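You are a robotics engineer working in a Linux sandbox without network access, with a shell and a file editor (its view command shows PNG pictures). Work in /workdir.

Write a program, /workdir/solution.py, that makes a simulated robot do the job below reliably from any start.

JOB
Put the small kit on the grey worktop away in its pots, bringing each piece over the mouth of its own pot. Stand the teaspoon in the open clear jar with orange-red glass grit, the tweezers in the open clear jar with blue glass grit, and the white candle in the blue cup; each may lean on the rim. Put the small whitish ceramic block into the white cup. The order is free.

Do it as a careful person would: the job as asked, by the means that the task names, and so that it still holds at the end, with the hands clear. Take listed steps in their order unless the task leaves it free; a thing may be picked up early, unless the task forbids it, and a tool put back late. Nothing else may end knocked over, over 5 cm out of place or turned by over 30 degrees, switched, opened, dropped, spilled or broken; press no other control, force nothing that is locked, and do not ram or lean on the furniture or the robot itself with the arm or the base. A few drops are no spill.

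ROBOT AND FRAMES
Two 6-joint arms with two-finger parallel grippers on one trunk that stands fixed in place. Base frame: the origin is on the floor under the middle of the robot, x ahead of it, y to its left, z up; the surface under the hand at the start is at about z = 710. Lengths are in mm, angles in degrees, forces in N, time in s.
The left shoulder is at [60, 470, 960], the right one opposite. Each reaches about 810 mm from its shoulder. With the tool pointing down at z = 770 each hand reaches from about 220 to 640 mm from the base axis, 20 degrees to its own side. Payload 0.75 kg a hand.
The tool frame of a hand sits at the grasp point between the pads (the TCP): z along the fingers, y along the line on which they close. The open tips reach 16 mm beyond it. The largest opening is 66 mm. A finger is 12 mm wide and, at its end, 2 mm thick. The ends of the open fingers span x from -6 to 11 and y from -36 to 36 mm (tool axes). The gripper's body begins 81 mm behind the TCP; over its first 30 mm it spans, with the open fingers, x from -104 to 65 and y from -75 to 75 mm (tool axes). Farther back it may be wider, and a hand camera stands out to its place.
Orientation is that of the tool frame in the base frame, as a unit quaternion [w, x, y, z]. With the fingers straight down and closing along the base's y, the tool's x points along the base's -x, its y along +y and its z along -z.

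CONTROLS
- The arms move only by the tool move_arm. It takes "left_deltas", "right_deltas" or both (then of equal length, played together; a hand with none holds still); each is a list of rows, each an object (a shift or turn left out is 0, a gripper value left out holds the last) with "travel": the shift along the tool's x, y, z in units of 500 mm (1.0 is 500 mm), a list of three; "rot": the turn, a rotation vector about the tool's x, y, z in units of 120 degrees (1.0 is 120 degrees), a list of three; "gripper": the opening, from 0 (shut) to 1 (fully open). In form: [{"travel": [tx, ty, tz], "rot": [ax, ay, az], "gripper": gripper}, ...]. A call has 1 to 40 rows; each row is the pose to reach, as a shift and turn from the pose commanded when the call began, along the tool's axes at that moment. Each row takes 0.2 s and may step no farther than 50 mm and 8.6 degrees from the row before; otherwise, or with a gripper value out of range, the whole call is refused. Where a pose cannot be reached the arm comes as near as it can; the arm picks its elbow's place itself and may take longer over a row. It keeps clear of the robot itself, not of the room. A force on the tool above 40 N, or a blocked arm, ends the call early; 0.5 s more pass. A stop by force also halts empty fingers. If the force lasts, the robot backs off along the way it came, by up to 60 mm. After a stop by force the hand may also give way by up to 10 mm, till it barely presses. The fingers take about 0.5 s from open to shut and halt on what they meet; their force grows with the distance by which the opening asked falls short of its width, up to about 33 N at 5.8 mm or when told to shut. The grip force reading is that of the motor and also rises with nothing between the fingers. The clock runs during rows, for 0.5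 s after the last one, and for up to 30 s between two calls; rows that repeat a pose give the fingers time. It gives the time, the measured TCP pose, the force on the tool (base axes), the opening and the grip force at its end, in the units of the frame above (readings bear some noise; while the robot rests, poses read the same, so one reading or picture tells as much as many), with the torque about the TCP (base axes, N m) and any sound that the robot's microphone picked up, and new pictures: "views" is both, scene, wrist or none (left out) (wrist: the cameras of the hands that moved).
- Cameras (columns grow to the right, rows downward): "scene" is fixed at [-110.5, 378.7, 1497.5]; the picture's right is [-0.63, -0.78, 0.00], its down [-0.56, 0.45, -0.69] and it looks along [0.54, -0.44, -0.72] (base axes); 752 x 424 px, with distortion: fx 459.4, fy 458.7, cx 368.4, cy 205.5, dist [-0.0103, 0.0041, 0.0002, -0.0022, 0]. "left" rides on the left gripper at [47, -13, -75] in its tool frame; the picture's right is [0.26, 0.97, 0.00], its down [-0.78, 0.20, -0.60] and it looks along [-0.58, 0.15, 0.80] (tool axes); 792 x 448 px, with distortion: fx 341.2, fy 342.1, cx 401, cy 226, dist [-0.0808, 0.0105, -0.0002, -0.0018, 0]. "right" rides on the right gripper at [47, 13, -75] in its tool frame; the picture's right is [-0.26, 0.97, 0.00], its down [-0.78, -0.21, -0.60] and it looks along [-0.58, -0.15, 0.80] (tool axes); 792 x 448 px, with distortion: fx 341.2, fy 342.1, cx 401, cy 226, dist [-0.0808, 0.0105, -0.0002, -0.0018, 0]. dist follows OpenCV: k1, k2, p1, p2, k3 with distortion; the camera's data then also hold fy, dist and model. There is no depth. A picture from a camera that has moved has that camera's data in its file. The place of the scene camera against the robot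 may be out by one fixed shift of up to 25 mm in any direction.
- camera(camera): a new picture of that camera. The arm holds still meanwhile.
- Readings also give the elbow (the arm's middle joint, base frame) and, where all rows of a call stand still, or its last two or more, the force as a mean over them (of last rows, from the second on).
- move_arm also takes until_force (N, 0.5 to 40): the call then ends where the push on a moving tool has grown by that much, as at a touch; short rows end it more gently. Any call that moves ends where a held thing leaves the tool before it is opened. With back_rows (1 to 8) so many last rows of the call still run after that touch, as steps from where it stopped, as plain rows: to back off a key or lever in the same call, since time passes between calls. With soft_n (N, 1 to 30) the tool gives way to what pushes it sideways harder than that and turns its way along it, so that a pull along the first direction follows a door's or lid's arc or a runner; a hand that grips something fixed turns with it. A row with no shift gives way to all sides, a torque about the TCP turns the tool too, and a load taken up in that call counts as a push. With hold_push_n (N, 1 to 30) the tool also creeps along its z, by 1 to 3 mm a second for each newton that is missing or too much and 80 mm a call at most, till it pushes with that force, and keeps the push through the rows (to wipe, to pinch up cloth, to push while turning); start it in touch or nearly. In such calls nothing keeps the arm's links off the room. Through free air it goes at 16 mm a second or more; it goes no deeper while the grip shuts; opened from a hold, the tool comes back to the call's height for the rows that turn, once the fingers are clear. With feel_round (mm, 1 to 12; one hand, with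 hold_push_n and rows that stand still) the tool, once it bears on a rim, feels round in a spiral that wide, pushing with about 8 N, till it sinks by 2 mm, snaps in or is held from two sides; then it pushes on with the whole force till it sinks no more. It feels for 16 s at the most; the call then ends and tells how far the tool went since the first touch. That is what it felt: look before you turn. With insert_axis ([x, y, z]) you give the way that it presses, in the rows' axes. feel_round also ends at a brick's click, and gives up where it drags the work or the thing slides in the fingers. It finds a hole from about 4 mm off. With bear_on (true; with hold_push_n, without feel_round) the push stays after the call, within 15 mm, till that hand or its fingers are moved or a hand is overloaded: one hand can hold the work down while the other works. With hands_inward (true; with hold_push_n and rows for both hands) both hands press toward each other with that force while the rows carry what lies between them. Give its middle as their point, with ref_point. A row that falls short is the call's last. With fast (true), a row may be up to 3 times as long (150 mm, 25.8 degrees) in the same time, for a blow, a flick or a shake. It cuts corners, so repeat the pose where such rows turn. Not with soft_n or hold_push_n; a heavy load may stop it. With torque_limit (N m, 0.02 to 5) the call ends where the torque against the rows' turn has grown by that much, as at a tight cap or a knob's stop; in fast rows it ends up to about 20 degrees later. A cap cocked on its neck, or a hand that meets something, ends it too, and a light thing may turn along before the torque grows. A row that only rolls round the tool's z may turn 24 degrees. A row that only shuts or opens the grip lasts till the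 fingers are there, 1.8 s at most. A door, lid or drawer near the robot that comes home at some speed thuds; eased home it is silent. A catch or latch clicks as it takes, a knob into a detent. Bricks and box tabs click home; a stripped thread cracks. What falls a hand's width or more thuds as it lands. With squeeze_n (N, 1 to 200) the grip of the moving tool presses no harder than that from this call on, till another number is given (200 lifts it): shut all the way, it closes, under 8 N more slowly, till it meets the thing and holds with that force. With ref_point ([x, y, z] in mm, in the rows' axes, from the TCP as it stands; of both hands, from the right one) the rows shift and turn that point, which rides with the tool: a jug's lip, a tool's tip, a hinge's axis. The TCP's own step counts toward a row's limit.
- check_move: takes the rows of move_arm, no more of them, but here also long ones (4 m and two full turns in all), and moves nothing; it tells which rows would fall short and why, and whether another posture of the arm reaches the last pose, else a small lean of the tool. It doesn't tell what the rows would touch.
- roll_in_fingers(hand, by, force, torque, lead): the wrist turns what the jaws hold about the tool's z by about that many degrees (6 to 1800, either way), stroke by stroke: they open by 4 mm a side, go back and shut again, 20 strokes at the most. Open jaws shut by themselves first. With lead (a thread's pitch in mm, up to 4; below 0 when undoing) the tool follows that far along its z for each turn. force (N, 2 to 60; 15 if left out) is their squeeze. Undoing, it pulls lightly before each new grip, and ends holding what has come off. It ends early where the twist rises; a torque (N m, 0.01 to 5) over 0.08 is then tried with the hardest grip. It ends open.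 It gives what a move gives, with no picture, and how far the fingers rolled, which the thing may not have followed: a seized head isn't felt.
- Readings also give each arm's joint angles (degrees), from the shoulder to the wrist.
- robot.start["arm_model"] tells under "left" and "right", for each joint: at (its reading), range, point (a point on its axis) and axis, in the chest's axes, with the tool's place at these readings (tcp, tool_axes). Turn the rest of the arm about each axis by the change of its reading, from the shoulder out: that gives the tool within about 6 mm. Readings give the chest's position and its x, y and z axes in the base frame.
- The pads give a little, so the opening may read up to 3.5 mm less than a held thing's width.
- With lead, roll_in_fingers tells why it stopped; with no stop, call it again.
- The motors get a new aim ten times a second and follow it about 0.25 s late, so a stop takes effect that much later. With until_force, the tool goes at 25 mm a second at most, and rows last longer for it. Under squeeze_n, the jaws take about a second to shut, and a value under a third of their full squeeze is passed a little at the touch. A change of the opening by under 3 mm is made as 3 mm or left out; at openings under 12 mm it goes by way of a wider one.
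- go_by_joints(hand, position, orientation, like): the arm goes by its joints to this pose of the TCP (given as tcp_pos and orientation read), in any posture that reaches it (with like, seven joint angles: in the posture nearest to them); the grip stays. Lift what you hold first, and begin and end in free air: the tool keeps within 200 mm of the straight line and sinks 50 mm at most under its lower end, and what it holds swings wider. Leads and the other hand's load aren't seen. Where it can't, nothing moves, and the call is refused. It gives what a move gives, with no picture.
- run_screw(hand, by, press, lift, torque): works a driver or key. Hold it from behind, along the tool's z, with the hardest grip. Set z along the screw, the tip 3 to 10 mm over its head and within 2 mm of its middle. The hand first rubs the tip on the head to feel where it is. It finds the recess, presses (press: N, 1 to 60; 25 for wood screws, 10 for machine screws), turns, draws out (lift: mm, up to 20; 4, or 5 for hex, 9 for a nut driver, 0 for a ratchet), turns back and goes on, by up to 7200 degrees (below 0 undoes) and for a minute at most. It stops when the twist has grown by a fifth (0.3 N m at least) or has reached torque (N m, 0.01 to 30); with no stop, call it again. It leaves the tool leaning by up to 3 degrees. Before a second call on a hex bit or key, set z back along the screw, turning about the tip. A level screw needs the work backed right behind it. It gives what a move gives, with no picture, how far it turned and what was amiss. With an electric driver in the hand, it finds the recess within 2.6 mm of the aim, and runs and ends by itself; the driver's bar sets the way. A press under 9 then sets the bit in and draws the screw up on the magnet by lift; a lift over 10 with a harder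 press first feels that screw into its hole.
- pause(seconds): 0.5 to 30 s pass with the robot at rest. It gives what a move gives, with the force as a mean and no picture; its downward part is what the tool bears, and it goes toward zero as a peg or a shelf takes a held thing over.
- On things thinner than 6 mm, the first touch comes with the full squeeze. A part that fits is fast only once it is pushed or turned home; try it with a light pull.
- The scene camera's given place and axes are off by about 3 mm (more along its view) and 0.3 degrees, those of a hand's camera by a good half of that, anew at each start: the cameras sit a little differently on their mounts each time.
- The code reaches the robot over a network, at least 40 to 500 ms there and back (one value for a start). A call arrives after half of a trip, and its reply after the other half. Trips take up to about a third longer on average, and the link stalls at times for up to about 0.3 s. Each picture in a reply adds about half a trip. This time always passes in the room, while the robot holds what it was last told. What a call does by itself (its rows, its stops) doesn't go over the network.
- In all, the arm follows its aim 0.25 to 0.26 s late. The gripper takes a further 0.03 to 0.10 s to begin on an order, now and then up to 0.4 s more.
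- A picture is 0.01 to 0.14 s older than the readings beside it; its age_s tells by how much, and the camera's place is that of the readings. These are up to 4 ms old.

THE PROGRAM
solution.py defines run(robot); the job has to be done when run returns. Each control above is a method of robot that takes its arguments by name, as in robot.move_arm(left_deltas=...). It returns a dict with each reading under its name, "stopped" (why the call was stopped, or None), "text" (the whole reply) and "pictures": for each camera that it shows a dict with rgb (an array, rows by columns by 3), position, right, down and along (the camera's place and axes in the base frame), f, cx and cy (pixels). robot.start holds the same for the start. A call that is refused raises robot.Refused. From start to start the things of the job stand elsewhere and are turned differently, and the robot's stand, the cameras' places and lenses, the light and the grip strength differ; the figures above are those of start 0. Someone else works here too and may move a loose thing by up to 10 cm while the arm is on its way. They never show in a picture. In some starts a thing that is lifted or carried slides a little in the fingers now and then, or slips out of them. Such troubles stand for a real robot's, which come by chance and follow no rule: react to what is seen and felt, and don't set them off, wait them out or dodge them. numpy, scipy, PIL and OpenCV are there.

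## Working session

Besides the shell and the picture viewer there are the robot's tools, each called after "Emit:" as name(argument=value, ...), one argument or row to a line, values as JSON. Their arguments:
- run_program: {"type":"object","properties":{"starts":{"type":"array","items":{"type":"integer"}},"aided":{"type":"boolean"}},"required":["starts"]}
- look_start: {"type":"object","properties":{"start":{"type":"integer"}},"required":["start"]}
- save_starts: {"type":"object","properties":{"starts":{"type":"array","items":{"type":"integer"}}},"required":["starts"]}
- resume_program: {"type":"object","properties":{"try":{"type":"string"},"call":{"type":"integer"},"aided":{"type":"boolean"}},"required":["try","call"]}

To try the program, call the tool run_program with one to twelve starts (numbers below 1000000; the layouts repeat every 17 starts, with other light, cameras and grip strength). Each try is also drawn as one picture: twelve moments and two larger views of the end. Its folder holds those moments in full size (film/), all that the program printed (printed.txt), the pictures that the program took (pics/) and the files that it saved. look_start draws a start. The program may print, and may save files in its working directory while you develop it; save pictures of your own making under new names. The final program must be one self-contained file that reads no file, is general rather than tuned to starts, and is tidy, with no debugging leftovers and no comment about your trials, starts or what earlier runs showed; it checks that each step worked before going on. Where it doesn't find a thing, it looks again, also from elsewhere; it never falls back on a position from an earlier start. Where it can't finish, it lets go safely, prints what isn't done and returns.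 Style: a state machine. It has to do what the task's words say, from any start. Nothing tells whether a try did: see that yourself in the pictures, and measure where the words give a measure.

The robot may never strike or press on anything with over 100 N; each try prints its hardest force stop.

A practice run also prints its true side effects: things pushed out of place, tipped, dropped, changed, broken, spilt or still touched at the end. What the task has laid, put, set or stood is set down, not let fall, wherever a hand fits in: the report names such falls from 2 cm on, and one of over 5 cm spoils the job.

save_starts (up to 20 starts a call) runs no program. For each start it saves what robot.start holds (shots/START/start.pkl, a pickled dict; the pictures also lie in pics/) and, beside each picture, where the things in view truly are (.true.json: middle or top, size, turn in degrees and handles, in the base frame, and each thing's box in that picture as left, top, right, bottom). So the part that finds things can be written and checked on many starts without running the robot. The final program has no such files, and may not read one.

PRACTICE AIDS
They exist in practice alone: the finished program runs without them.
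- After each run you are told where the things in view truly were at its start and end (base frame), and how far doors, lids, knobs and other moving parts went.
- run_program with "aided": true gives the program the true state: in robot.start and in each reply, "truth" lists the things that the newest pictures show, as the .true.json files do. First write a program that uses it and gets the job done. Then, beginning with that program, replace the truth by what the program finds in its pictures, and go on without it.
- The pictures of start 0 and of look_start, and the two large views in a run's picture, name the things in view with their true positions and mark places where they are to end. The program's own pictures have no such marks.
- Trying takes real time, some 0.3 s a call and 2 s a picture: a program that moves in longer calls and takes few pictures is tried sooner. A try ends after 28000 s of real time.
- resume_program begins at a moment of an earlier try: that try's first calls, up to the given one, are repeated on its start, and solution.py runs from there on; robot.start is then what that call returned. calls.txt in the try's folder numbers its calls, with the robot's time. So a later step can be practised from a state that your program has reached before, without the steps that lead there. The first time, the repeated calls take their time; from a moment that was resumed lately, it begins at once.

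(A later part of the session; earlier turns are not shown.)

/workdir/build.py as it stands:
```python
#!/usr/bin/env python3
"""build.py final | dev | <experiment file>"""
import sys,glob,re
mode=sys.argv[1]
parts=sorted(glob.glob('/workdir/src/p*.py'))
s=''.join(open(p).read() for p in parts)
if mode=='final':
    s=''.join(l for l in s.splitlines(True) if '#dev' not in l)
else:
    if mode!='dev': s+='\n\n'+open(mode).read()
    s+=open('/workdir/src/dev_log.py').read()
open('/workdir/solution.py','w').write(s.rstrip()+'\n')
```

Emit:
run_program(
  starts=[1011,1012,1013,1014,1015,1016,1017,1018],
)

```text
start 1011: the program ran to its end; ended at 745 s after 433 calls; force stops 1, the hardest at 41 N; side effects: none; picture: runs/021_start1011/film.png
truly, at the start (base frame, mm): teaspoon middle [340.0, 6.0, 717.0], turned -120.0 degrees; jar use orange top [463.0, 19.0, 714.0], turned -83.0 degrees; tweezers middle [339.0, 226.0, 711.0], turned -107.0 degrees; jar use blue top [425.0, 134.0, 714.0], turned 155.0 degrees; spare candle middle [303.0, 330.0, 719.0], turned -90.0 degrees; cup top [478.0, 280.0, 714.0], turned -26.0 degrees; tall kiln post middle [328.0, -201.0, 735.0], turned -130.0 degrees; mixing cup middle [478.0, -108.0, 738.0], turned 161.0 degrees; jar lid middle [651.0, 318.0, 968.0], turned -98.0 degrees; frit stock jar middle [649.0, 310.0, 1065.0], turned -84.0 degrees; frit stock jar middle [651.0, 397.0, 1065.0], turned -89.0 degrees; jar lid middle [650.0, 239.0, 968.0], turned -109.0 degrees; jar lid middle [655.0, 404.0, 968.0], turned -104.0 degrees; frit stock jar middle [651.0, 318.0, 916.0], turned -98.0 degrees; frit stock jar middle [654.0, 229.0, 1065.0], turned -82.0 degrees; jar lid middle [649.0, 310.0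, 1117.0], turned -84.0 degrees
truly, at the end (base frame, mm): teaspoon middle [472.0, 21.0, 784.0], turned -179.0 degrees; jar use orange top [463.0, 19.0, 714.0], turned -83.0 degrees; tweezers middle [420.0, 124.0, 790.0], turned 49.0 degrees; jar use blue top [425.0, 134.0, 714.0], turned 155.0 degrees; spare candle middle [487.0, 274.0, 781.0], turned 74.0 degrees; cup top [480.0, 278.0, 714.0], turned -26.0 degrees; tall kiln post middle [479.0, -107.0, 739.0], turned -120.0 degrees; mixing cup middle [479.0, -108.0, 738.0], turned 161.0 degrees; jar lid middle [649.0, 310.0, 1117.0], turned -84.0 degrees; frit stock jar middle [649.0, 310.0, 1065.0], turned -84.0 degrees; jar lid middle [643.0, -293.0, 1012.0], turned -86.0 degrees; frit stock jar middle [651.0, 397.0, 1065.0], turned -89.0 degrees; powder stock jar middle [651.0, -259.0, 1137.0], turned -105.0 degrees; jar lid middle [654.0, 229.0, 1117.0], turned -82.0 degrees; jar lid middle [651.0, 318.0, 968.0], turned -98.0 degrees; frit stock jar middle [654.0, 229.0, 1065.0], turned -82.0 degrees
truly, parts that move: tweezers arm turns from 0 (shut) to 4 (open) degrees: -0 at the start, -0 to -0 on the way, -0 at the end
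approach: the block is not where it was
check: the right arm stopped: stopped (right hand): the force on the tool passed its limit at 41 N (the readings are from after the stop); the commanded pose is now the measured one
Not confirmed: the candle was not seen in the blue cup.

start 1012: the program ran to its end; ended at 1015 s after 574 calls; force stops 0; side effects: none; picture: runs/021_start1012/film.png
truly, at the start (base frame, mm): teaspoon middle [262.0, -55.0, 717.0], turned -98.0 degrees; jar use orange top [448.0, -32.0, 714.0], turned -114.0 degrees; tweezers middle [298.0, 212.0, 711.0], turned 120.0 degrees; jar use blue top [412.0, 121.0, 714.0], turned -2.0 degrees; spare candle middle [303.0, 330.0, 719.0], turned -90.0 degrees; cup top [448.0, 351.0, 714.0], turned -63.0 degrees; tall kiln post middle [358.0, -333.0, 735.0], turned -25.0 degrees; mixing cup middle [384.0, -189.0, 738.0], turned -49.0 degrees; frit jar middle [448.0, -32.0, 767.0], turned -114.0 degrees; frit stock jar middle [643.0, 154.0, 1065.0], turned -104.0 degrees; frit stock jar middle [654.0, 229.0, 1065.0], turned -82.0 degrees; frit jar middle [412.0, 121.0, 767.0], turned -2.0 degrees; jar lid middle [643.0, 154.0, 1117.0], turned -104.0 degrees; jar lid middle [650.0, 239.0, 968.0], turned -109.0 degrees; jar lid middle [654.0, 159.0, 968.0], turned -94.0 degrees; jar lid middle [654.0, 229.0, 1117.0], turned -82.0 degrees
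truly, at the end (base frame, mm): teaspoon middle [431.0, -31.0, 787.0], turned -14.0 degrees; jar use orange top [448.0, -32.0, 714.0], turned -114.0 degrees; tweezers middle [425.0, 131.0, 792.0], turned -128.0 degrees; jar use blue top [412.0, 121.0, 714.0], turned -2.0 degrees; spare candle middle [449.0, 349.0, 781.0], turned 114.0 degrees; tall kiln post middle [389.0, -187.0, 739.0], turned -1.0 degrees; mixing cup middle [385.0, -188.0, 738.0], turned -49.0 degrees; jar lid middle [649.0, 310.0, 1117.0], turned -84.0 degrees; powder stock jar middle [654.0, -333.0, 1137.0], turned -108.0 degrees; frit stock jar middle [649.0, 310.0, 1065.0], turned -84.0 degrees; jar lid middle [643.0, -293.0, 1012.0], turned -86.0 degrees; jar lid middle [651.0, 397.0, 1117.0], turned -89.0 degrees; powder stock jar middle [651.0, -259.0, 1137.0], turned -105.0 degrees; frit stock jar middle [651.0, 397.0, 1065.0], turned -89.0 degrees; powder stock jar middle [654.0, -413.0, 1137.0], turned -111.0 degrees; frit stock jar middle [650.0, 324.0, 1213.0], turned -88.0 degrees
truly, parts that move: tweezers arm turns from 0 (shut) to 4 (open) degrees: -0 at the start, -0 to -0 on the way, -0 at the end
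approach: the block is not where it was
approach: the tweezers is not where it was
lift: the left arm stopped: stopped in row 3 (left hand): the held thing left the tool; the commanded pose is now the measured one
approach: the teaspoon is not where it was
approach: the blue cup is not where it was

start 1013: the program ran to its end; ended at 764 s after 468 calls; force stops 0; side effects: none; picture: runs/021_start1013/film.png
truly, at the start (base frame, mm): teaspoon middle [275.0, 42.0, 717.0], turned -77.0 degrees; jar use orange top [457.0, -34.0, 714.0], turned -164.0 degrees; tweezers middle [344.0, 175.0, 711.0], turned -102.0 degrees; jar use blue top [445.0, 93.0, 714.0], turned -127.0 degrees; spare candle middle [303.0, 330.0, 719.0], turned -90.0 degrees; cup top [462.0, 325.0, 714.0], turned -95.0 degrees; tall kiln post middle [482.0, -223.0, 735.0], turned -39.0 degrees; mixing cup middle [352.0, -156.0, 738.0], turned -135.0 degrees; jar lid middle [650.0, 239.0, 968.0], turned -109.0 degrees; frit stock jar middle [654.0, 229.0, 1065.0], turned -82.0 degrees; frit jar middle [445.0, 93.0, 767.0], turned -127.0 degrees; frit stock jar middle [649.0, 310.0, 1065.0], turned -84.0 degrees; jar lid middle [654.0, 159.0, 968.0], turned -94.0 degrees; tweezers arm middle [342.0, 163.0, 715.0], turned to -0.0 degrees (shut 0.0, open 4.0); jar lid middle [643.0, 154.0, 1117.0], turned -104.0 degrees; jar lid middle [651.0, 318.0, 968.0], turned -98.0 degrees
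truly, at the end (base frame, mm): teaspoon middle [464.0, -44.0, 785.0], turned 151.0 degrees; jar use orange top [457.0, -34.0, 714.0], turned -164.0 degrees; tweezers middle [432.0, 92.0, 792.0], turned -170.0 degrees; jar use blue top [445.0, 93.0, 714.0], turned -127.0 degrees; spare candle middle [468.0, 323.0, 781.0], turned 114.0 degrees; cup top [463.0, 325.0, 714.0], turned -95.0 degrees; tall kiln post middle [352.0, -156.0, 739.0], turned -29.0 degrees; mixing cup middle [353.0, -155.0, 738.0], turned -135.0 degrees; frit stock jar middle [649.0, 310.0, 1065.0], turned -84.0 degrees; jar lid middle [651.0, 397.0, 1117.0], turned -89.0 degrees; frit stock jar middle [651.0, 397.0, 1065.0], turned -89.0 degrees; frit stock jar middle [650.0, 325.0, 1213.0], turned -88.0 degrees; jar lid middle [643.0, -293.0, 1012.0], turned -86.0 degrees; frit stock jar middle [650.0, 411.0, 1213.0], turned -103.0 degrees; jar lid middle [654.0, 229.0, 1117.0], turned -82.0 degrees; jar lid middle [651.0, -407.0, 1012.0], turned -92.0 degrees
truly, parts that move: tweezers arm turns from 0 (shut) to 4 (open) degrees: -0 at the start, -0 to 0.3 on the way, -0 at the end
watch: the right arm stopped: stopped in row 1 (left hand): the held thing left the tool; the commanded pose is now the measured one
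lay: the tweezers slipped out of the left hand
approach: the white cup is not where it was

start 1014: the program ran to its end; ended at 562 s after 386 calls; force stops 0; side effects: none; picture: runs/021_start1014/film.png
truly, at the start (base frame, mm): teaspoon middle [347.0, 41.0, 717.0], turned 79.0 degrees; jar use orange top [485.0, -13.0, 714.0], turned 69.0 degrees; tweezers middle [527.0, 352.0, 711.0], turned 3.0 degrees; jar use blue top [514.0, 91.0, 714.0], turned -134.0 degrees; spare candle middle [353.0, 330.0, 719.0], turned -90.0 degrees; cup top [503.0, 273.0, 714.0], turned 154.0 degrees; tall kiln post middle [369.0, -250.0, 735.0], turned -140.0 degrees; mixing cup middle [495.0, -144.0, 738.0], turned 53.0 degrees; mixing cup middle [503.0, 273.0, 738.0], turned 154.0 degrees; frit jar middle [485.0, -13.0, 767.0], turned 69.0 degrees; tweezers arm middle [539.0, 353.0, 715.0], turned to -0.0 degrees (shut 0.0, open 4.0); frit jar middle [514.0, 91.0, 767.0], turned -134.0 degrees; jar lid middle [701.0, 318.0, 968.0], turned -98.0 degrees; jar lid middle [700.0, 239.0, 968.0], turned -109.0 degrees; frit stock jar middle [699.0, 310.0, 1065.0], turned -84.0 degrees; frit stock jar middle [701.0, 318.0, 916.0], turned -98.0 degrees
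truly, at the end (base frame, mm): teaspoon middle [497.0, -8.0, 787.0], turned -154.0 degrees; jar use orange top [485.0, -13.0, 714.0], turned 69.0 degrees; tweezers middle [532.0, 90.0, 792.0], turned 176.0 degrees; jar use blue top [514.0, 91.0, 714.0], turned -133.0 degrees; spare candle middle [509.0, 272.0, 781.0], turned 108.0 degrees; cup top [505.0, 272.0, 714.0], turned 154.0 degrees; tall kiln post middle [498.0, -145.0, 742.0], turned -43.0 degrees; mixing cup middle [498.0, -145.0, 738.0], turned 49.0 degrees; powder stock jar middle [704.0, -333.0, 1137.0], turned -108.0 degrees; jar lid middle [693.0, -293.0, 1012.0], turned -86.0 degrees; powder stock jar middle [701.0, -259.0, 1137.0], turned -105.0 degrees; jar lid middle [699.0, 310.0, 1117.0], turned -84.0 degrees; jar lid middle [701.0, -407.0, 1012.0], turned -92.0 degrees; frit stock jar middle [699.0, 310.0, 1065.0], turned -84.0 degrees; jar lid middle [701.0, -259.0, 1189.0], turned -105.0 degrees; frit stock jar middle [701.0, 397.0, 1065.0], turned -89.0 degrees
truly, parts that move: tweezers arm turns from 0 (shut) to 4 (open) degrees: -0 at the start, -0 to -0 on the way, -0 at the end
lift: the right arm stopped: stopped in row 9 (right hand): the held thing left the tool; the commanded pose is now the measured one

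start 1015: the program ran to its end; ended at 777 s after 504 calls; force stops 0; side effects: none; picture: runs/021_start1015/film.png
truly, at the start (base frame, mm): teaspoon middle [371.0, -252.0, 717.0], turned -65.0 degrees; jar use orange top [524.0, -77.0, 714.0], turned -16.0 degrees; tweezers middle [306.0, 82.0, 711.0], turned -105.0 degrees; jar use blue top [428.0, -15.0, 714.0], turned 18.0 degrees; spare candle middle [353.0, 280.0, 719.0], turned -90.0 degrees; tall kiln post middle [499.0, -201.0, 735.0], turned -82.0 degrees; mixing cup middle [527.0, -287.0, 738.0], turned -101.0 degrees; tweezers arm middle [303.0, 70.0, 715.0], turned to -0.0 degrees (shut 0.0, open 4.0); frit jar middle [428.0, -15.0, 767.0], turned 18.0 degrees; frit stock jar middle [693.0, 104.0, 1065.0], turned -104.0 degrees; mixing cup middle [520.0, 297.0, 738.0], turned 82.0 degrees; jar lid middle [704.0, 109.0, 968.0], turned -94.0 degrees; frit stock jar middle [704.0, 179.0, 1065.0], turned -82.0 degrees; frit jar middle [524.0, -77.0, 767.0], turned -16.0 degrees; frit stock jar middle [699.0, 260.0, 1065.0], turned -84.0 degrees; frit stock jar middle [700.0, 189.0, 916.0], turned -109.0 degrees
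truly, at the end (base frame, mm): teaspoon middle [526.0, -91.0, 785.0], turned 86.0 degrees; jar use orange top [524.0, -77.0, 714.0], turned -16.0 degrees; tweezers middle [416.0, -14.0, 794.0], turned 178.0 degrees; jar use blue top [428.0, -15.0, 714.0], turned 18.0 degrees; spare candle middle [527.0, 300.0, 781.0], turned 118.0 degrees; tall kiln post middle [528.0, -295.0, 739.0], turned -95.0 degrees; mixing cup middle [529.0, -286.0, 738.0], turned -101.0 degrees; frit stock jar middle [701.0, 347.0, 1065.0], turned -89.0 degrees; frit stock jar middle [699.0, 260.0, 1065.0], turned -84.0 degrees; frit stock jar middle [700.0, 275.0, 1213.0], turned -88.0 degrees; frit stock jar middle [700.0, 434.0, 1065.0], turned -91.0 degrees; jar lid middle [693.0, -343.0, 1012.0], turned -86.0 degrees; powder stock jar middle [701.0, -309.0, 1137.0], turned -105.0 degrees; powder stock jar middle [704.0, -383.0, 1137.0], turned -108.0 degrees; jar lid middle [695.0, -271.0, 1012.0], turned -89.0 degrees; jar lid middle [701.0, -309.0, 1189.0], turned -105.0 degrees
truly, parts that move: tweezers arm turns from 0 (shut) to 4 (open) degrees: -0 at the start, -0 to 0.1 on the way, -0 at the end
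approach: the tweezers is not where it was
approach: the tweezers is not where it was
lift: the right arm stopped: stopped in row 10 (right hand): the held thing left the tool; the commanded pose is now the measured one
approach: the blue cup is not where it was

start 1016: the program ran to its end; ended at 687 s after 418 calls; force stops 0; side effects: none; picture: runs/021_start1016/film.png
truly, at the start (base frame, mm): teaspoon middle [386.0, -189.0, 717.0], turned 141.0 degrees; jar use orange top [518.0, 7.0, 714.0], turned 77.0 degrees; tweezers middle [376.0, 145.0, 711.0], turned 157.0 degrees; jar use blue top [498.0, 106.0, 714.0], turned -163.0 degrees; spare candle middle [353.0, 330.0, 719.0], turned -90.0 degrees; cup top [522.0, 320.0, 714.0], turned 166.0 degrees; tall kiln post middle [451.0, -331.0, 735.0], turned -54.0 degrees; mixing cup middle [402.0, -48.0, 738.0], turned 23.0 degrees; jar lid middle [700.0, 239.0, 968.0], turned -109.0 degrees; mixing cup middle [522.0, 320.0, 738.0], turned 166.0 degrees; jar lid middle [701.0, 318.0, 968.0], turned -98.0 degrees; frit jar middle [498.0, 106.0, 767.0], turned -163.0 degrees; frit stock jar middle [699.0, 310.0, 1065.0], turned -84.0 degrees; frit stock jar middle [700.0, 239.0, 916.0], turned -109.0 degrees; frit stock jar middle [704.0, 229.0, 1065.0], turned -82.0 degrees; frit stock jar middle [701.0, 318.0, 916.0], turned -98.0 degrees
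truly, at the end (base frame, mm): teaspoon middle [513.0, -5.0, 784.0], turned 67.0 degrees; jar use orange top [518.0, 7.0, 714.0], turned 77.0 degrees; tweezers middle [485.0, 105.0, 794.0], turned -166.0 degrees; jar use blue top [498.0, 106.0, 714.0], turned -163.0 degrees; spare candle middle [525.0, 320.0, 781.0], turned 115.0 degrees; cup top [524.0, 320.0, 714.0], turned 166.0 degrees; tall kiln post middle [406.0, -45.0, 739.0], turned -9.0 degrees; mixing cup middle [403.0, -47.0, 738.0], turned 23.0 degrees; frit stock jar middle [699.0, 310.0, 1065.0], turned -84.0 degrees; powder stock jar middle [704.0, -333.0, 1137.0], turned -108.0 degrees; jar lid middle [693.0, -293.0, 1012.0], turned -86.0 degrees; frit stock jar middle [701.0, 397.0, 1065.0], turned -89.0 degrees; powder stock jar middle [704.0, -413.0, 1137.0], turned -111.0 degrees; powder stock jar middle [701.0, -259.0, 1137.0], turned -105.0 degrees; jar lid middle [704.0, -333.0, 1189.0], turned -108.0 degrees; jar lid middle [701.0, -407.0, 1012.0], turned -92.0 degrees
truly, parts that move: tweezers arm turns from 0 (shut) to 4 (open) degrees: -0 at the start, -0 to 0.4 on the way, -0 at the end
approach: the block is not where it was
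approach: the teaspoon is not where it was

start 1017: the program ran to its end; ended at 648 s after 425 calls; force stops 0; side effects: none; picture: runs/021_start1017/film.png
truly, at the start (base frame, mm): teaspoon middle [363.0, -119.0, 717.0], turned 105.0 degrees; jar use orange top [490.0, -80.0, 714.0], turned -149.0 degrees; tweezers middle [520.0, 192.0, 711.0], turned -5.0 degrees; jar use blue top [426.0, 109.0, 714.0], turned 37.0 degrees; spare candle middle [303.0, 330.0, 719.0], turned -90.0 degrees; cup top [483.0, 269.0, 714.0], turned -176.0 degrees; tall kiln post middle [343.0, -298.0, 735.0], turned -123.0 degrees; mixing cup middle [458.0, -235.0, 738.0], turned -153.0 degrees; frit jar middle [490.0, -80.0, 767.0], turned -149.0 degrees; frit jar middle [426.0, 109.0, 767.0], turned 37.0 degrees; jar lid middle [648.0, -147.0, 1012.0], turned -96.0 degrees; powder stock jar middle [648.0, -147.0, 960.0], turned -96.0 degrees; jar lid middle [655.0, -60.0, 1012.0], turned -82.0 degrees; powder stock jar middle [655.0, -60.0, 960.0], turned -82.0 degrees; jar lid middle [645.0, -221.0, 1012.0], turned -89.0 degrees; powder stock jar middle [645.0, -221.0, 960.0], turned -89.0 degrees
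truly, at the end (base frame, mm): teaspoon middle [502.0, -74.0, 788.0], turned -143.0 degrees; jar use orange top [490.0, -80.0, 714.0], turned -149.0 degrees; tweezers middle [419.0, 98.0, 792.0], turned 49.0 degrees; jar use blue top [426.0, 109.0, 714.0], turned 37.0 degrees; spare candle middle [486.0, 268.0, 781.0], turned 84.0 degrees; cup top [484.0, 269.0, 714.0], turned -177.0 degrees; tall kiln post middle [463.0, -236.0, 739.0], turned -60.0 degrees; mixing cup middle [459.0, -235.0, 738.0], turned -153.0 degrees; jar lid middle [649.0, 310.0, 1117.0], turned -84.0 degrees; frit stock jar middle [649.0, 310.0, 1065.0], turned -84.0 degrees; powder stock jar middle [654.0, -333.0, 1137.0], turned -108.0 degrees; jar lid middle [651.0, 397.0, 1117.0], turned -89.0 degrees; jar lid middle [643.0, -293.0, 1012.0], turned -86.0 degrees; frit stock jar middle [651.0, 397.0, 1065.0], turned -89.0 degrees; frit stock jar middle [650.0, 325.0, 1213.0], turned -88.0 degrees; powder stock jar middle [654.0, -413.0, 1137.0], turned -111.0 degrees
truly, parts that move: tweezers arm turns from 0 (shut) to 4 (open) degrees: -0 at the start, -0 to 0.4 on the way, -0 at the end
approach: the teaspoon is not where it was

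start 1018: the program ran to its end; ended at 679 s after 414 calls; force stops 0; side effects: none; picture: runs/021_start1018/film.png
truly, at the start (base frame, mm): teaspoon middle [367.0, 13.0, 717.0], turned -116.0 degrees; jar use orange top [472.0, -85.0, 714.0], turned -148.0 degrees; tweezers middle [290.0, 285.0, 711.0], turned -173.0 degrees; jar use blue top [362.0, 194.0, 714.0], turned 32.0 degrees; spare candle middle [303.0, 330.0, 719.0], turned -90.0 degrees; cup top [488.0, 204.0, 714.0], turned -162.0 degrees; tall kiln post middle [277.0, -322.0, 735.0], turned 6.0 degrees; mixing cup middle [438.0, -223.0, 738.0], turned 11.0 degrees; frit jar middle [362.0, 194.0, 767.0], turned 32.0 degrees; frit jar middle [472.0, -85.0, 767.0], turned -148.0 degrees; jar lid middle [650.0, 239.0, 968.0], turned -109.0 degrees; frit stock jar middle [643.0, 154.0, 1065.0], turned -104.0 degrees; frit stock jar middle [654.0, 229.0, 1065.0], turned -82.0 degrees; jar lid middle [654.0, 159.0, 968.0], turned -94.0 degrees; mixing cup middle [488.0, 204.0, 738.0], turned -162.0 degrees; frit stock jar middle [649.0, 310.0, 1065.0], turned -84.0 degrees
truly, at the end (base frame, mm): teaspoon middle [470.0, -97.0, 788.0], turned 53.0 degrees; jar use orange top [472.0, -85.0, 714.0], turned -148.0 degrees; tweezers middle [360.0, 178.0, 792.0], turned 75.0 degrees; jar use blue top [362.0, 194.0, 714.0], turned 32.0 degrees; spare candle middle [489.0, 203.0, 781.0], turned 18.0 degrees; cup top [490.0, 203.0, 714.0], turned -162.0 degrees; tall kiln post middle [443.0, -220.0, 739.0], turned -60.0 degrees; mixing cup middle [440.0, -222.0, 738.0], turned 11.0 degrees; powder stock jar middle [654.0, -333.0, 1137.0], turned -108.0 degrees; jar lid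 middle [643.0, -293.0, 1012.0], turned -86.0 degrees; powder stock jar middle [651.0, -259.0, 1137.0], turned -105.0 degrees; jar lid middle [651.0, 318.0, 968.0], turned -98.0 degrees; jar lid middle [651.0, -407.0, 1012.0], turned -92.0 degrees; frit jar middle [362.0, 194.0, 767.0], turned 32.0 degrees; jar lid middle [644.0, -221.0, 1012.0], turned -89.0 degrees; jar lid middle [650.0, 239.0, 968.0], turned -109.0 degrees
truly, parts that move: tweezers arm turns from 0 (shut) to 4 (open) degrees: -0 at the start, -0 to 0.1 on the way, -0 at the end
```

```bash
cd /workdir; grep -n -i "stop" runs/021_start1011/calls.txt | cut -c1-400 | head; head -3 runs/021_start1011/calls.txt | cut -c1-400
```

```text
1 1.6 s go_by_joints
2 3.2 s go_by_joints
3 4.3 s move_arm
```

View /workdir/runs/021_start1011/film.png

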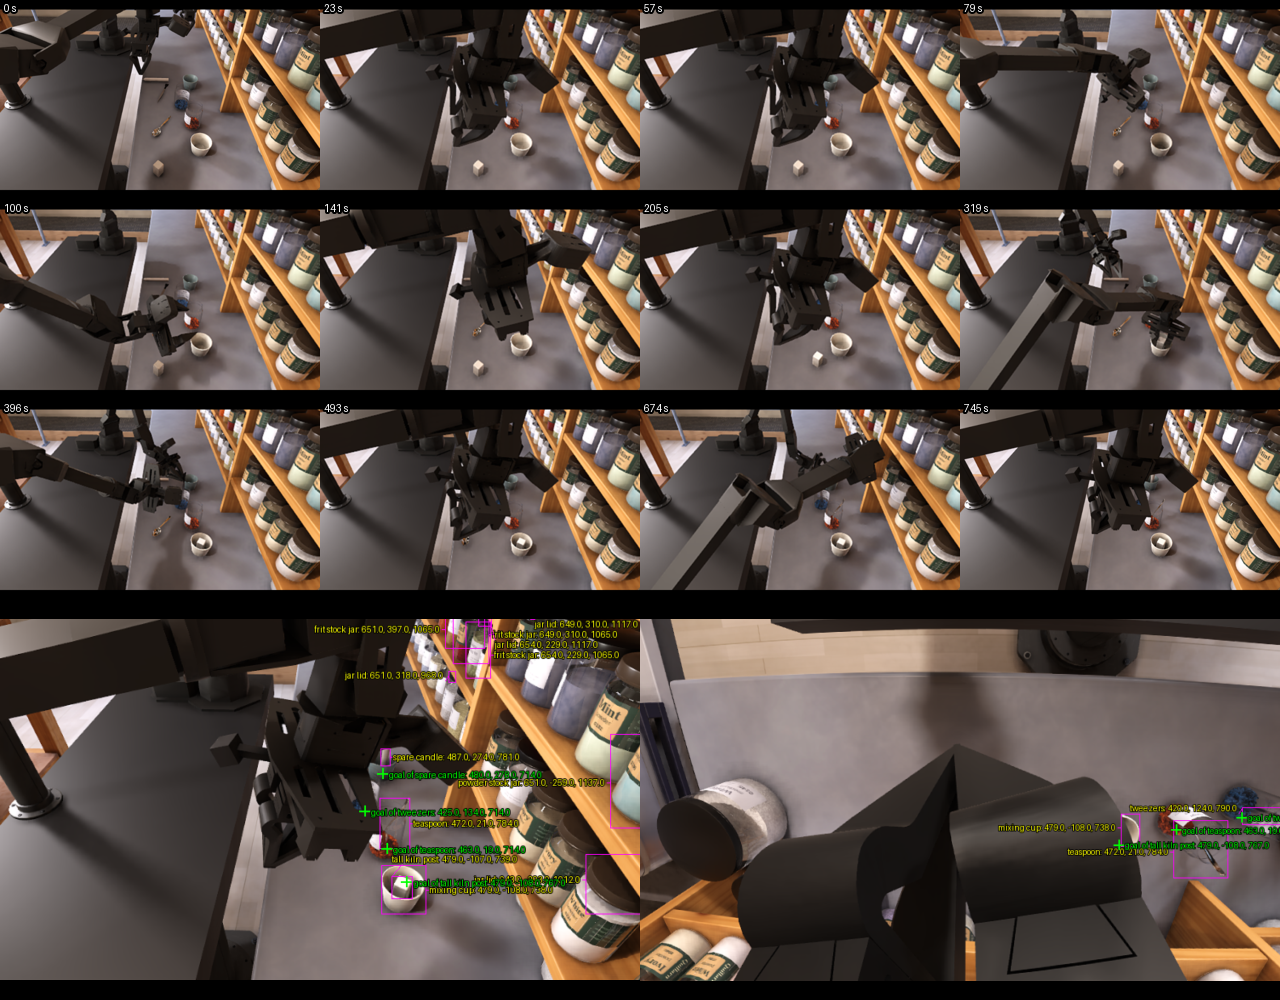

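View /workdir/runs/021_start1014/film.png

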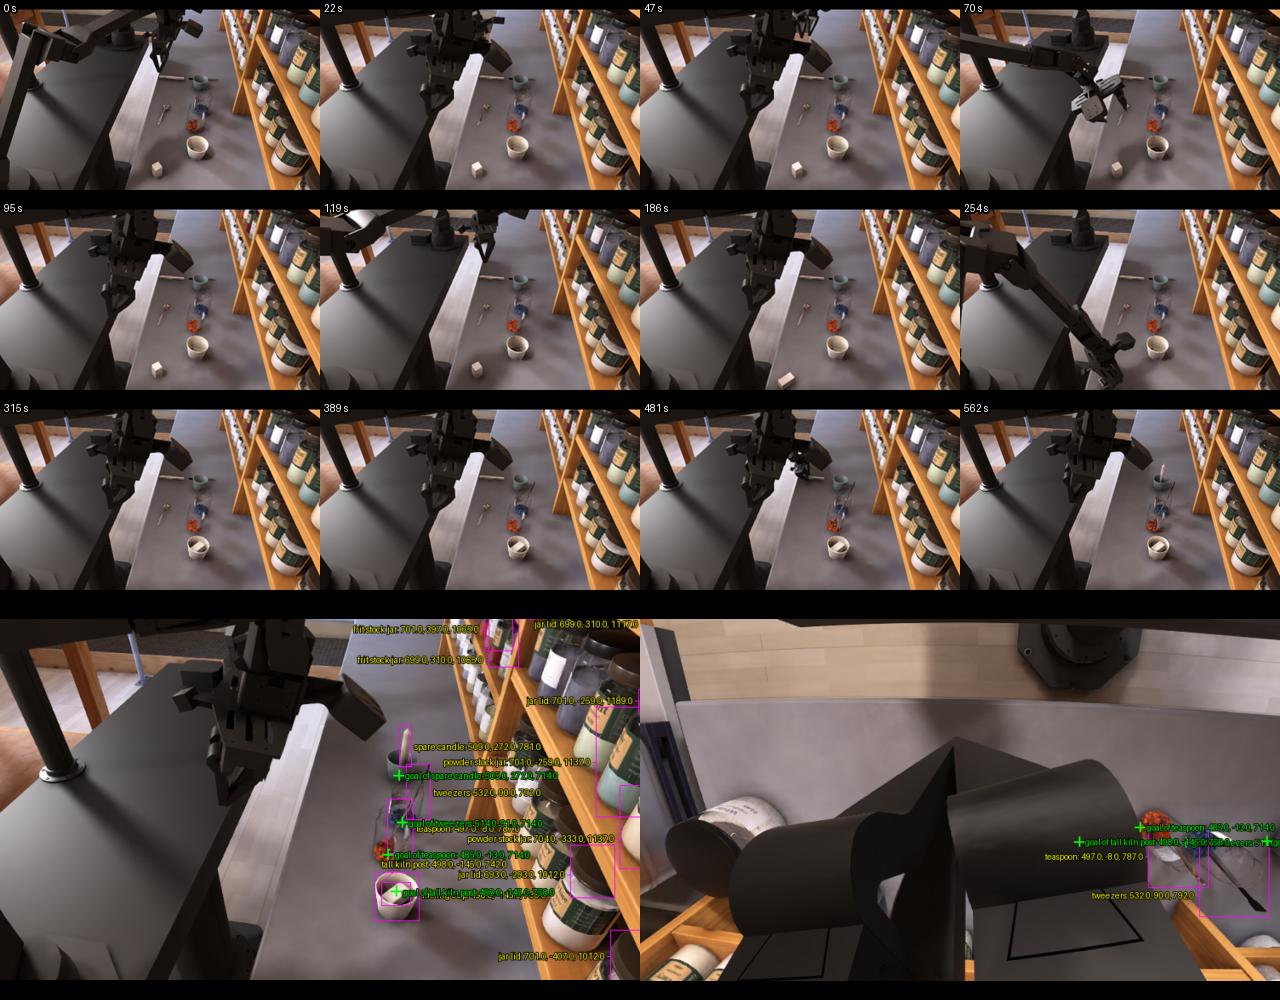

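```bash
cd /workdir && awk '$2>660 && $2<712' runs/021_start1011/calls.txt | tr '\n' ';' | cut -c1-2500; echo; ls runs/021_start1011/pics | grep png | tail -22 | tr '\n' ' '
```

```text
376 660.3 s move_arm;377 661.4 s move_arm;378 662.4 s move_arm;379 663.6 s move_arm;380 664.7 s move_arm;381 665.8 s move_arm;382 666.8 s move_arm;383 667.9 s move_arm;384 669.0 s move_arm;385 670.1 s move_arm;386 671.2 s move_arm;387 672.4 s move_arm;388 674.3 s pause;389 677.9 s move_arm;390 681.1 s go_by_joints;391 682.7 s go_by_joints;392 684.6 s go_by_joints;393 686.5 s go_by_joints;394 687.6 s move_arm;395 691.4 s go_by_joints;396 692.6 s move_arm;397 694.4 s pause;398 697.9 s go_by_joints;399 699.5 s go_by_joints;400 701.4 s go_by_joints;401 703.3 s go_by_joints;402 705.2 s go_by_joints;403 706.4 s move_arm;404 707.5 s go_by_joints;405 708.6 s move_arm;406 710.1 s go_by_joints;407 711.1 s move_arm;

374_left.png 376_left.png 396_left.png 398_left.png 400_left.png 412_right.png 419_right.png 421_right.png 423_right.png 443_right.png 454_left.png 457_left.png 459_left.png 462_left.png 464_left.png 466_left.png 470_right.png 472_right.png 474_right.png 477_right.png 479_right.png 481_right.png 
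```

```bash
cd /workdir && cmp solution.py /tmp/final_v1.py && cat > solution.py <<'E'
def run(robot):
    s = robot.start
    print({k: s[k] for k in s if k.startswith("right_") or k in ("stopped", "time_s")})
    print(s["text"][:400])
    robot.camera(camera="right")
    robot.camera(camera="left")
    robot.camera(camera="scene")
E
```

```text
(no output)
```

Emit:
resume_program(
  try="021_start1011",
  call=395,
)

```text
start 1011: the program ran to its end; ended at 693 s after 3 calls; force stops 1, the hardest at 41 N; side effects: none; picture: runs/022_start1011/film.png
truly, at the start (base frame, mm): teaspoon middle [340.0, 6.0, 717.0], turned -120.0 degrees; jar use orange top [463.0, 19.0, 714.0], turned -83.0 degrees; tweezers middle [339.0, 226.0, 711.0], turned -107.0 degrees; jar use blue top [425.0, 134.0, 714.0], turned 155.0 degrees; spare candle middle [303.0, 330.0, 719.0], turned -90.0 degrees; cup top [478.0, 280.0, 714.0], turned -26.0 degrees; tall kiln post middle [328.0, -201.0, 735.0], turned -130.0 degrees; mixing cup middle [478.0, -108.0, 738.0], turned 161.0 degrees; jar lid middle [651.0, 318.0, 968.0], turned -98.0 degrees; frit stock jar middle [649.0, 310.0, 1065.0], turned -84.0 degrees; frit stock jar middle [651.0, 397.0, 1065.0], turned -89.0 degrees; jar lid middle [650.0, 239.0, 968.0], turned -109.0 degrees; jar lid middle [655.0, 404.0, 968.0], turned -104.0 degrees; frit stock jar middle [651.0, 318.0, 916.0], turned -98.0 degrees; frit stock jar middle [654.0, 229.0, 1065.0], turned -82.0 degrees; jar lid middle [649.0, 310.0, 1117.0], turned -84.0 degrees
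truly, at the end (base frame, mm): teaspoon middle [473.0, 18.0, 784.0], turned 165.0 degrees; jar use orange top [463.0, 19.0, 714.0], turned -83.0 degrees; tweezers middle [420.0, 124.0, 790.0], turned 48.0 degrees; jar use blue top [425.0, 134.0, 714.0], turned 155.0 degrees; spare candle middle [486.0, 276.0, 781.0], turned 74.0 degrees; cup top [480.0, 279.0, 714.0], turned -26.0 degrees; tall kiln post middle [479.0, -107.0, 739.0], turned -120.0 degrees; mixing cup middle [479.0, -108.0, 738.0], turned 161.0 degrees; jar lid middle [656.0, 29.0, 1012.0], turned -95.0 degrees; powder stock jar middle [648.0, 53.0, 1137.0], turned -102.0 degrees; frit stock jar middle [643.0, 154.0, 1065.0], turned -104.0 degrees; powder stock jar middle [656.0, 29.0, 960.0], turned -95.0 degrees; powder stock jar middle [650.0, -24.0, 1137.0], turned -102.0 degrees; jar lid middle [643.0, 154.0, 1117.0], turned -104.0 degrees; jar lid middle [655.0, -60.0, 1012.0], turned -82.0 degrees; jar lid middle [648.0, 53.0, 1189.0], turned -102.0 degrees
truly, parts that move: tweezers arm turns from 0 (shut) to 4 (open) degrees: -0 at the start, -0 to -0 on the way, -0 at the end
{'stopped': 'stopped (right hand): the force on the tool passed its limit at 41 N (the readings are from after the stop); the commanded pose is now the measured one', 'time_s': 691.0, 'right_tcp_pos': [515.7, 68.0, 1031.6], 'right_orientation': [-0.486, 0.855, 0.119, 0.137], 'right_ft_force': [-26.7, -20.6, -7.5], 'right_wrist_torque': [0.31, -0.03, -0.18], 'right_gripper_width': 65.9, 'right_grip_force': 0.1, 'right_joint angles': [40.3, 49.4, 0.0, 36.8, -132.4, -52.0, 8.6], 'right_elbow': [263.1, -298.0, 1109.8]}
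time_s: 691.0
left_tcp_pos: [299.7, 340.6, 1098.7]
left_orientation: [-0.149, 0.142, 0.978, 0.023]
left_ft_force: [-0.7, 0.7, -2.4]
left_wrist_torque: [0.02, -0.23, -0.03]
left_gripper_width: 42.2
left_grip_force: 0.1
left_joint angles: [26.4, -5.1, 0.0, 90.3, 3.0, 112.1, 10.5]
left_elbow: [89.1, 454.9, 1263.9]
right_tcp_pos: [515.7, 68.0, 1031.6]
right_orientation: [-0.486, 0.855, 0.119, 0.137]
r
```

Emit:
resume_program(
  try="021_start1011",
  call=394,
)

```text
start 1011: the program ran to its end; ended at 689 s after 3 calls; force stops 0; side effects: none; picture: runs/023_start1011/film.png
truly, at the start (base frame, mm): teaspoon middle [340.0, 6.0, 717.0], turned -120.0 degrees; jar use orange top [463.0, 19.0, 714.0], turned -83.0 degrees; tweezers middle [339.0, 226.0, 711.0], turned -107.0 degrees; jar use blue top [425.0, 134.0, 714.0], turned 155.0 degrees; spare candle middle [303.0, 330.0, 719.0], turned -90.0 degrees; cup top [478.0, 280.0, 714.0], turned -26.0 degrees; tall kiln post middle [328.0, -201.0, 735.0], turned -130.0 degrees; mixing cup middle [478.0, -108.0, 738.0], turned 161.0 degrees; jar lid middle [651.0, 318.0, 968.0], turned -98.0 degrees; frit stock jar middle [649.0, 310.0, 1065.0], turned -84.0 degrees; frit stock jar middle [651.0, 397.0, 1065.0], turned -89.0 degrees; jar lid middle [650.0, 239.0, 968.0], turned -109.0 degrees; jar lid middle [655.0, 404.0, 968.0], turned -104.0 degrees; frit stock jar middle [651.0, 318.0, 916.0], turned -98.0 degrees; frit stock jar middle [654.0, 229.0, 1065.0], turned -82.0 degrees; jar lid middle [649.0, 310.0, 1117.0], turned -84.0 degrees
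truly, at the end (base frame, mm): teaspoon middle [473.0, 18.0, 784.0], turned 165.0 degrees; jar use orange top [463.0, 19.0, 714.0], turned -83.0 degrees; tweezers middle [420.0, 124.0, 790.0], turned 48.0 degrees; jar use blue top [425.0, 134.0, 714.0], turned 155.0 degrees; spare candle middle [486.0, 276.0, 781.0], turned 74.0 degrees; cup top [480.0, 279.0, 714.0], turned -26.0 degrees; tall kiln post middle [479.0, -107.0, 739.0], turned -120.0 degrees; mixing cup middle [479.0, -108.0, 738.0], turned 161.0 degrees; jar lid middle [656.0, 29.0, 1012.0], turned -95.0 degrees; powder stock jar middle [656.0, 29.0, 960.0], turned -95.0 degrees; frit stock jar middle [643.0, 154.0, 1065.0], turned -104.0 degrees; powder stock jar middle [648.0, 53.0, 1137.0], turned -102.0 degrees; jar lid middle [655.0, -60.0, 1012.0], turned -82.0 degrees; powder stock jar middle [655.0, -60.0, 960.0], turned -82.0 degrees; powder stock jar middle [650.0, -24.0, 1137.0], turned -102.0 degrees; frit stock jar middle [654.0, 159.0, 916.0], turned -94.0 degrees
truly, parts that move: tweezers arm turns from 0 (shut) to 4 (open) degrees: -0 at the start, -0 to -0 on the way, -0 at the end
{'stopped': None, 'time_s': 687.2, 'right_tcp_pos': [512.2, 52.1, 993.2], 'right_orientation': [-0.414, 0.876, 0.208, 0.131], 'right_ft_force': [4.0, 4.8, 5.5], 'right_mean force': [3.76, 4.1, 4.65], 'right_wrist_torque': [0.24, -0.16, -0.25], 'right_gripper_width': 65.9, 'right_grip_force': 0.0, 'right_joint angles': [39.7, 52.3, 0.0, 33.6, -139.5, -60.2, 3.0], 'right_elbow': [271.1, -295.0, 1096.0]}
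time_s: 687.2
left_tcp_pos: [299.7, 340.7, 1098.7]
left_orientation: [-0.149, 0.143, 0.978, 0.024]
left_ft_force: [-9.4, 4.5, -8.7]
left_mean force: [-9.6, 3.99, -7.77]
left_wrist_torque: [0.03, -0.18, -0.04]
left_gripper_width: 42.2
left_grip_force: 0.1
left_joint angles: [26.4, -5.1, 0.0, 90.3, 2.9, 112.1, 10.4]
left_elbow: [89.0, 455.9, 1263.8]
right_tcp_pos: [512.2, 52.1, 993.2]
right_orientat
```

```bash
cd /workdir && ./build.py final && cmp solution.py /tmp/final_v1.py && echo restored; ls runs | tail -3
```

```text
restored
021_start1018
022_start1011
023_start1011
```

```bash
cd /workdir && cmp solution.py /tmp/final_v1.py && echo "solution.py == final_v1"; ls runs/022_start1011 runs/022_start1011/pics runs/022_start1011/film runs/023_start1011/pics | head -50
```

```text
solution.py == final_v1
runs/022_start1011:
calls.txt
film
film.png
pics
printed.txt
solution.py

runs/022_start1011/film:
00_0s.png
01_23s.png
02_57s.png
03_79s.png
04_100s.png
05_141s.png
06_205s.png
07_319s.png
08_396s.png
09_492s.png
10_674s.png
11_693s.png

runs/022_start1011/pics:
445_right.json
445_right.png
446_left.json
446_left.png
447_scene.json
447_scene.png

runs/023_start1011/pics:
443_right.json
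443_right.png
444_right.json
444_right.png
445_left.json
445_left.png
446_scene.json
446_scene.png
```

View /workdir/runs/022_start1011/film.png

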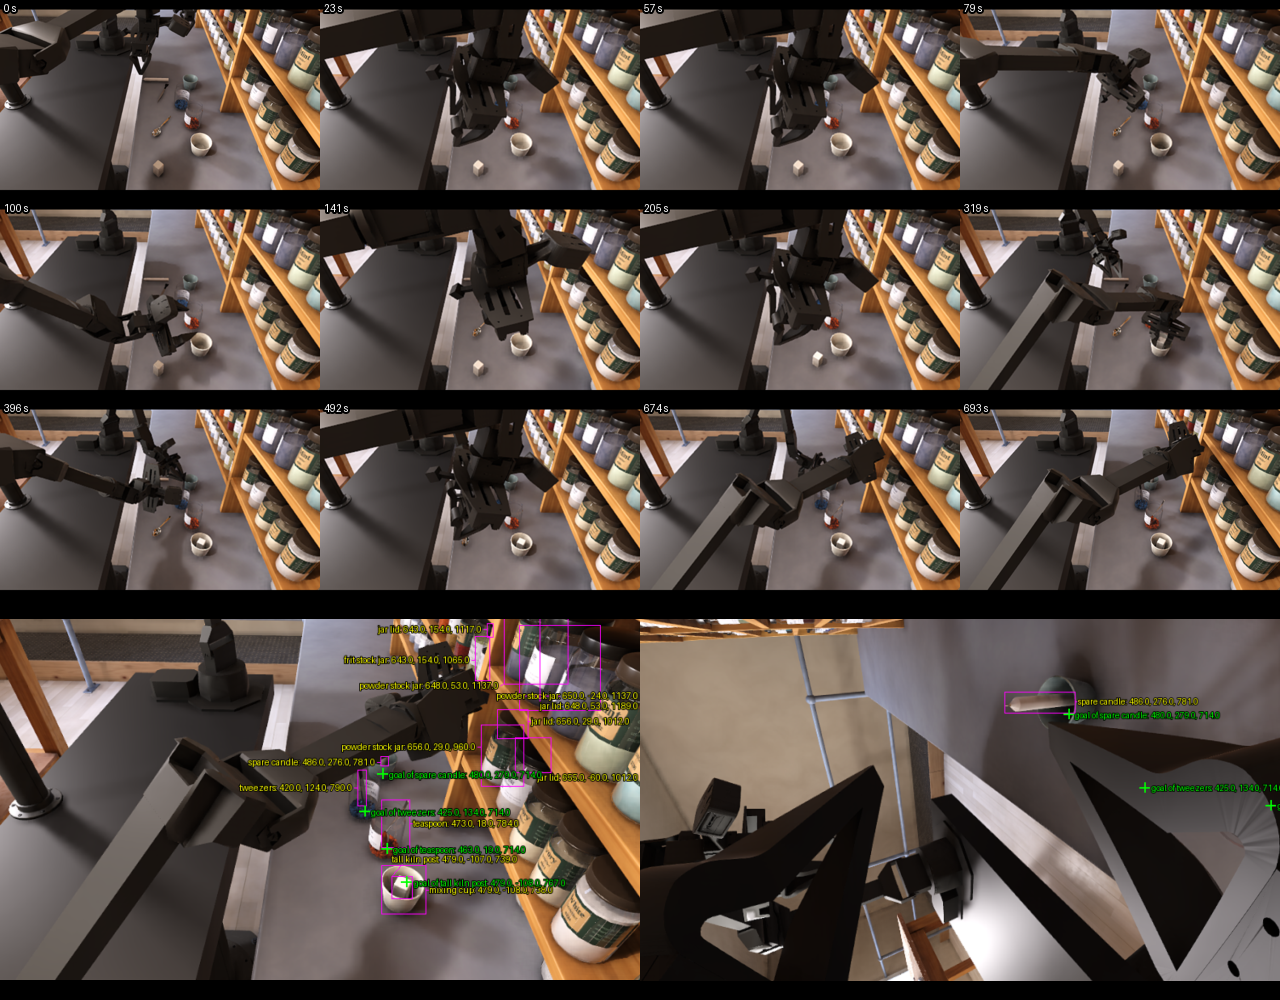

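```bash
cd /workdir && sed -n 1,60p tools/dev.py | cut -c1-220; cat runs/022_start1011/pics/445_right.json | cut -c1-600; ls runs/021_start1011/pics | grep png | head -40 | tr '\n' ' '
```

```text
import sys,glob,pickle,json,types,numpy as np,cv2
np.set_printoptions(suppress=True,linewidth=200,precision=1)
S=types.ModuleType('S'); sys.modules['S']=S
S.note=lambda *a:None; S.EXTRA={}
exec(compile(''.join(open(p).read() for p in sorted(glob.glob('/workdir/src/p*.py'))),'sol','exec'),S.__dict__)
def unpack(r):
    r=dict(r); r['pictures']={c:dict(p,rgb=cv2.imdecode(p['rgb'],1)) for c,p in r.get('pictures',{}).items()}; return r
def load(run): return [(n,k,unpack(r)) for n,k,r in pickle.load(open(f'/workdir/runs/{run}/log.pkl','rb'))]
class Rob: pass
def views(log,ncal=22,cache=None):
    rob=Rob(); rob.start=log[0][2]; arms=[S.Arm(rob,h) for h in('left','right')]; arms[0].partner,arms[1].partner=arms[1],arms[0]
    def gen():
        for i,(n,k,r) in enumerate(log):
            for a in arms:
                if a.name+'_joint angles' in r: a.read(r)
            for a in arms:
                if a.name in r['pictures']:
                    v=S.View(a,r['pictures'][a.name]); v.i=i; v.truth=r.get('truth'); v.reply=r; yield v
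    return arms,gen()
def survey(run,ncal=22):
    log=load(run); arms,g=views(log); V=[v for _,v in zip(range(ncal),g)]
    pts=S.calibrate(arms,V); return log,arms,V,pts,g
def truth_of(s):
    T={}
    for c in ['scene','left','right']:
        for t in json.load(open(f'/workdir/shots/{s%17}/pics/000_{c}.true.json'))['things']: T[(t['name'],tuple(t.get('centre',t.get('top'))))]=t
    return name_truth(T.values())
def name_truth(L):
    o={}
    for t in L:
        n=t['name']; c=np.array(t.get('centre',t.get('top')))
        k={'teaspoon':'teaspoon','tweezers':'tweezers','spare candle':'candle','tall kiln post':'block','jar use orange':'jar with orange-red grit','jar use blue':'jar with blue grit','cup':'blue cup'}.get(n)
        if k: o[k]=dict(t,c=c)
    for t in L:
        if t['name']=='mixing cup':
            c=np.array(t['centre'])
            if 'blue cup' in o: o['blue cup' if np.linalg.norm(o['blue cup']['c'][:2]-c[:2])<20 else 'white cup']=dict(t,c=c)
            else: o['blue cup' if c[1]>100 else 'white cup']=dict(t,c=c)
    return o
def mosaic(ims,n,path='/workdir/view/a.png',f=1.0):
    ims=[cv2.resize(i,None,fx=f,fy=f,interpolation=cv2.INTER_AREA if f<1 else cv2.INTER_CUBIC) if f!=1 else i for i in ims]
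    ims=[np.dstack([i]*3) if i.ndim==2 else i for i in ims]
    H=max(i.shape[0] for i in ims);W=max(i.shape[1] for i in ims)
    ims=[np.pad(i,((0,H-i.shape[0]),(0,W-i.shape[1]),(0,0))) for i in ims]
    while len(ims)%n: ims.append(np.zeros_like(ims[0]))
    cv2.imwrite(path,np.vstack([np.hstack(ims[i:i+n]) for i in range(0,len(ims),n)])[...,::-1])
def poly(im,v,P,col=(0,255,0),closed=True): cv2.polylines(im,[(v.project(np.array(P,float))*16).round().astype(np.int32)],closed,col,1,cv2.LINE_AA,4)
def overlay(v,T):
    im=v.rgb.copy(); im[v.free==0]=im[v.free==0]//2+np.array([40,0,0],np.uint8)
    for k,t in T.items():
        b=np.r_[t['c'][:2],710.]
        if ((b-v.pos)@v.rot)[2]<60: continue
        if 'cup' in k: poly(im,v,S.ring(b+[0,0,56],37))
        elif 'jar' in k: poly(im,v,S.ring(b+[0,0,114],29)); poly(im,v,S.ring(b,33))
        elif k=='block': poly(im,v,b+[0,0,50]+S.heading(t['yaw']+45+np.arange(4)*90.)*18.4)
        else:
            d=S.heading(t['yaw']+(90 if k=='candle' else 0))*max(t['size'])/2; poly(im,v,[t['c']-d,t['c']+d],closed=False)
    return im
import os
def cal(run,n=34):
{"position": [555.2, 0.4, 1074.5], "right": [0.0919, -0.5083, -0.8562], "down": [-0.8633, -0.4693, 0.186], "along": [-0.4964, 0.722, -0.482], "f": 341.2, "cx": 401.0, "cy": 226.0, "fy": 342.1, "dist": [-0.0808, 0.0105, -0.0002, -0.0018, 0], "model": "radial", "age_s": 0.044}
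000_left.png 000_right.png 000_scene.png 006_left.png 009_left.png 013_left.png 017_left.png 020_left.png 024_left.png 028_left.png 032_left.png 038_left.png 041_left.png 049_right.png 052_right.png 056_right.png 060_right.png 063_right.png 067_right.png 071_right.png 075_right.png 081_right.png 084_right.png 091_left.png 093_left.png 096_left.png 099_left.png 102_left.png 104_left.png 109_right.png 111_right.png 114_right.png 117_right.png 119_right.png 122_right.png 129_right.png 131_right.png 141_left.png 143_left.png 145_left.png 
```

```bash
cd /workdir && python3 - <<'E'
import cv2,numpy as np
a=[cv2.resize(cv2.imread(p),(752,424)) for p in ['runs/022_start1011/pics/447_scene.png','runs/022_start1011/pics/446_left.png','runs/023_start1011/pics/446_scene.png','runs/023_start1011/pics/445_left.png']]
cv2.imwrite('view/a.png',np.vstack([np.hstack(a[:2]),np.hstack(a[2:])]))
E
```

```text
(no output)
```

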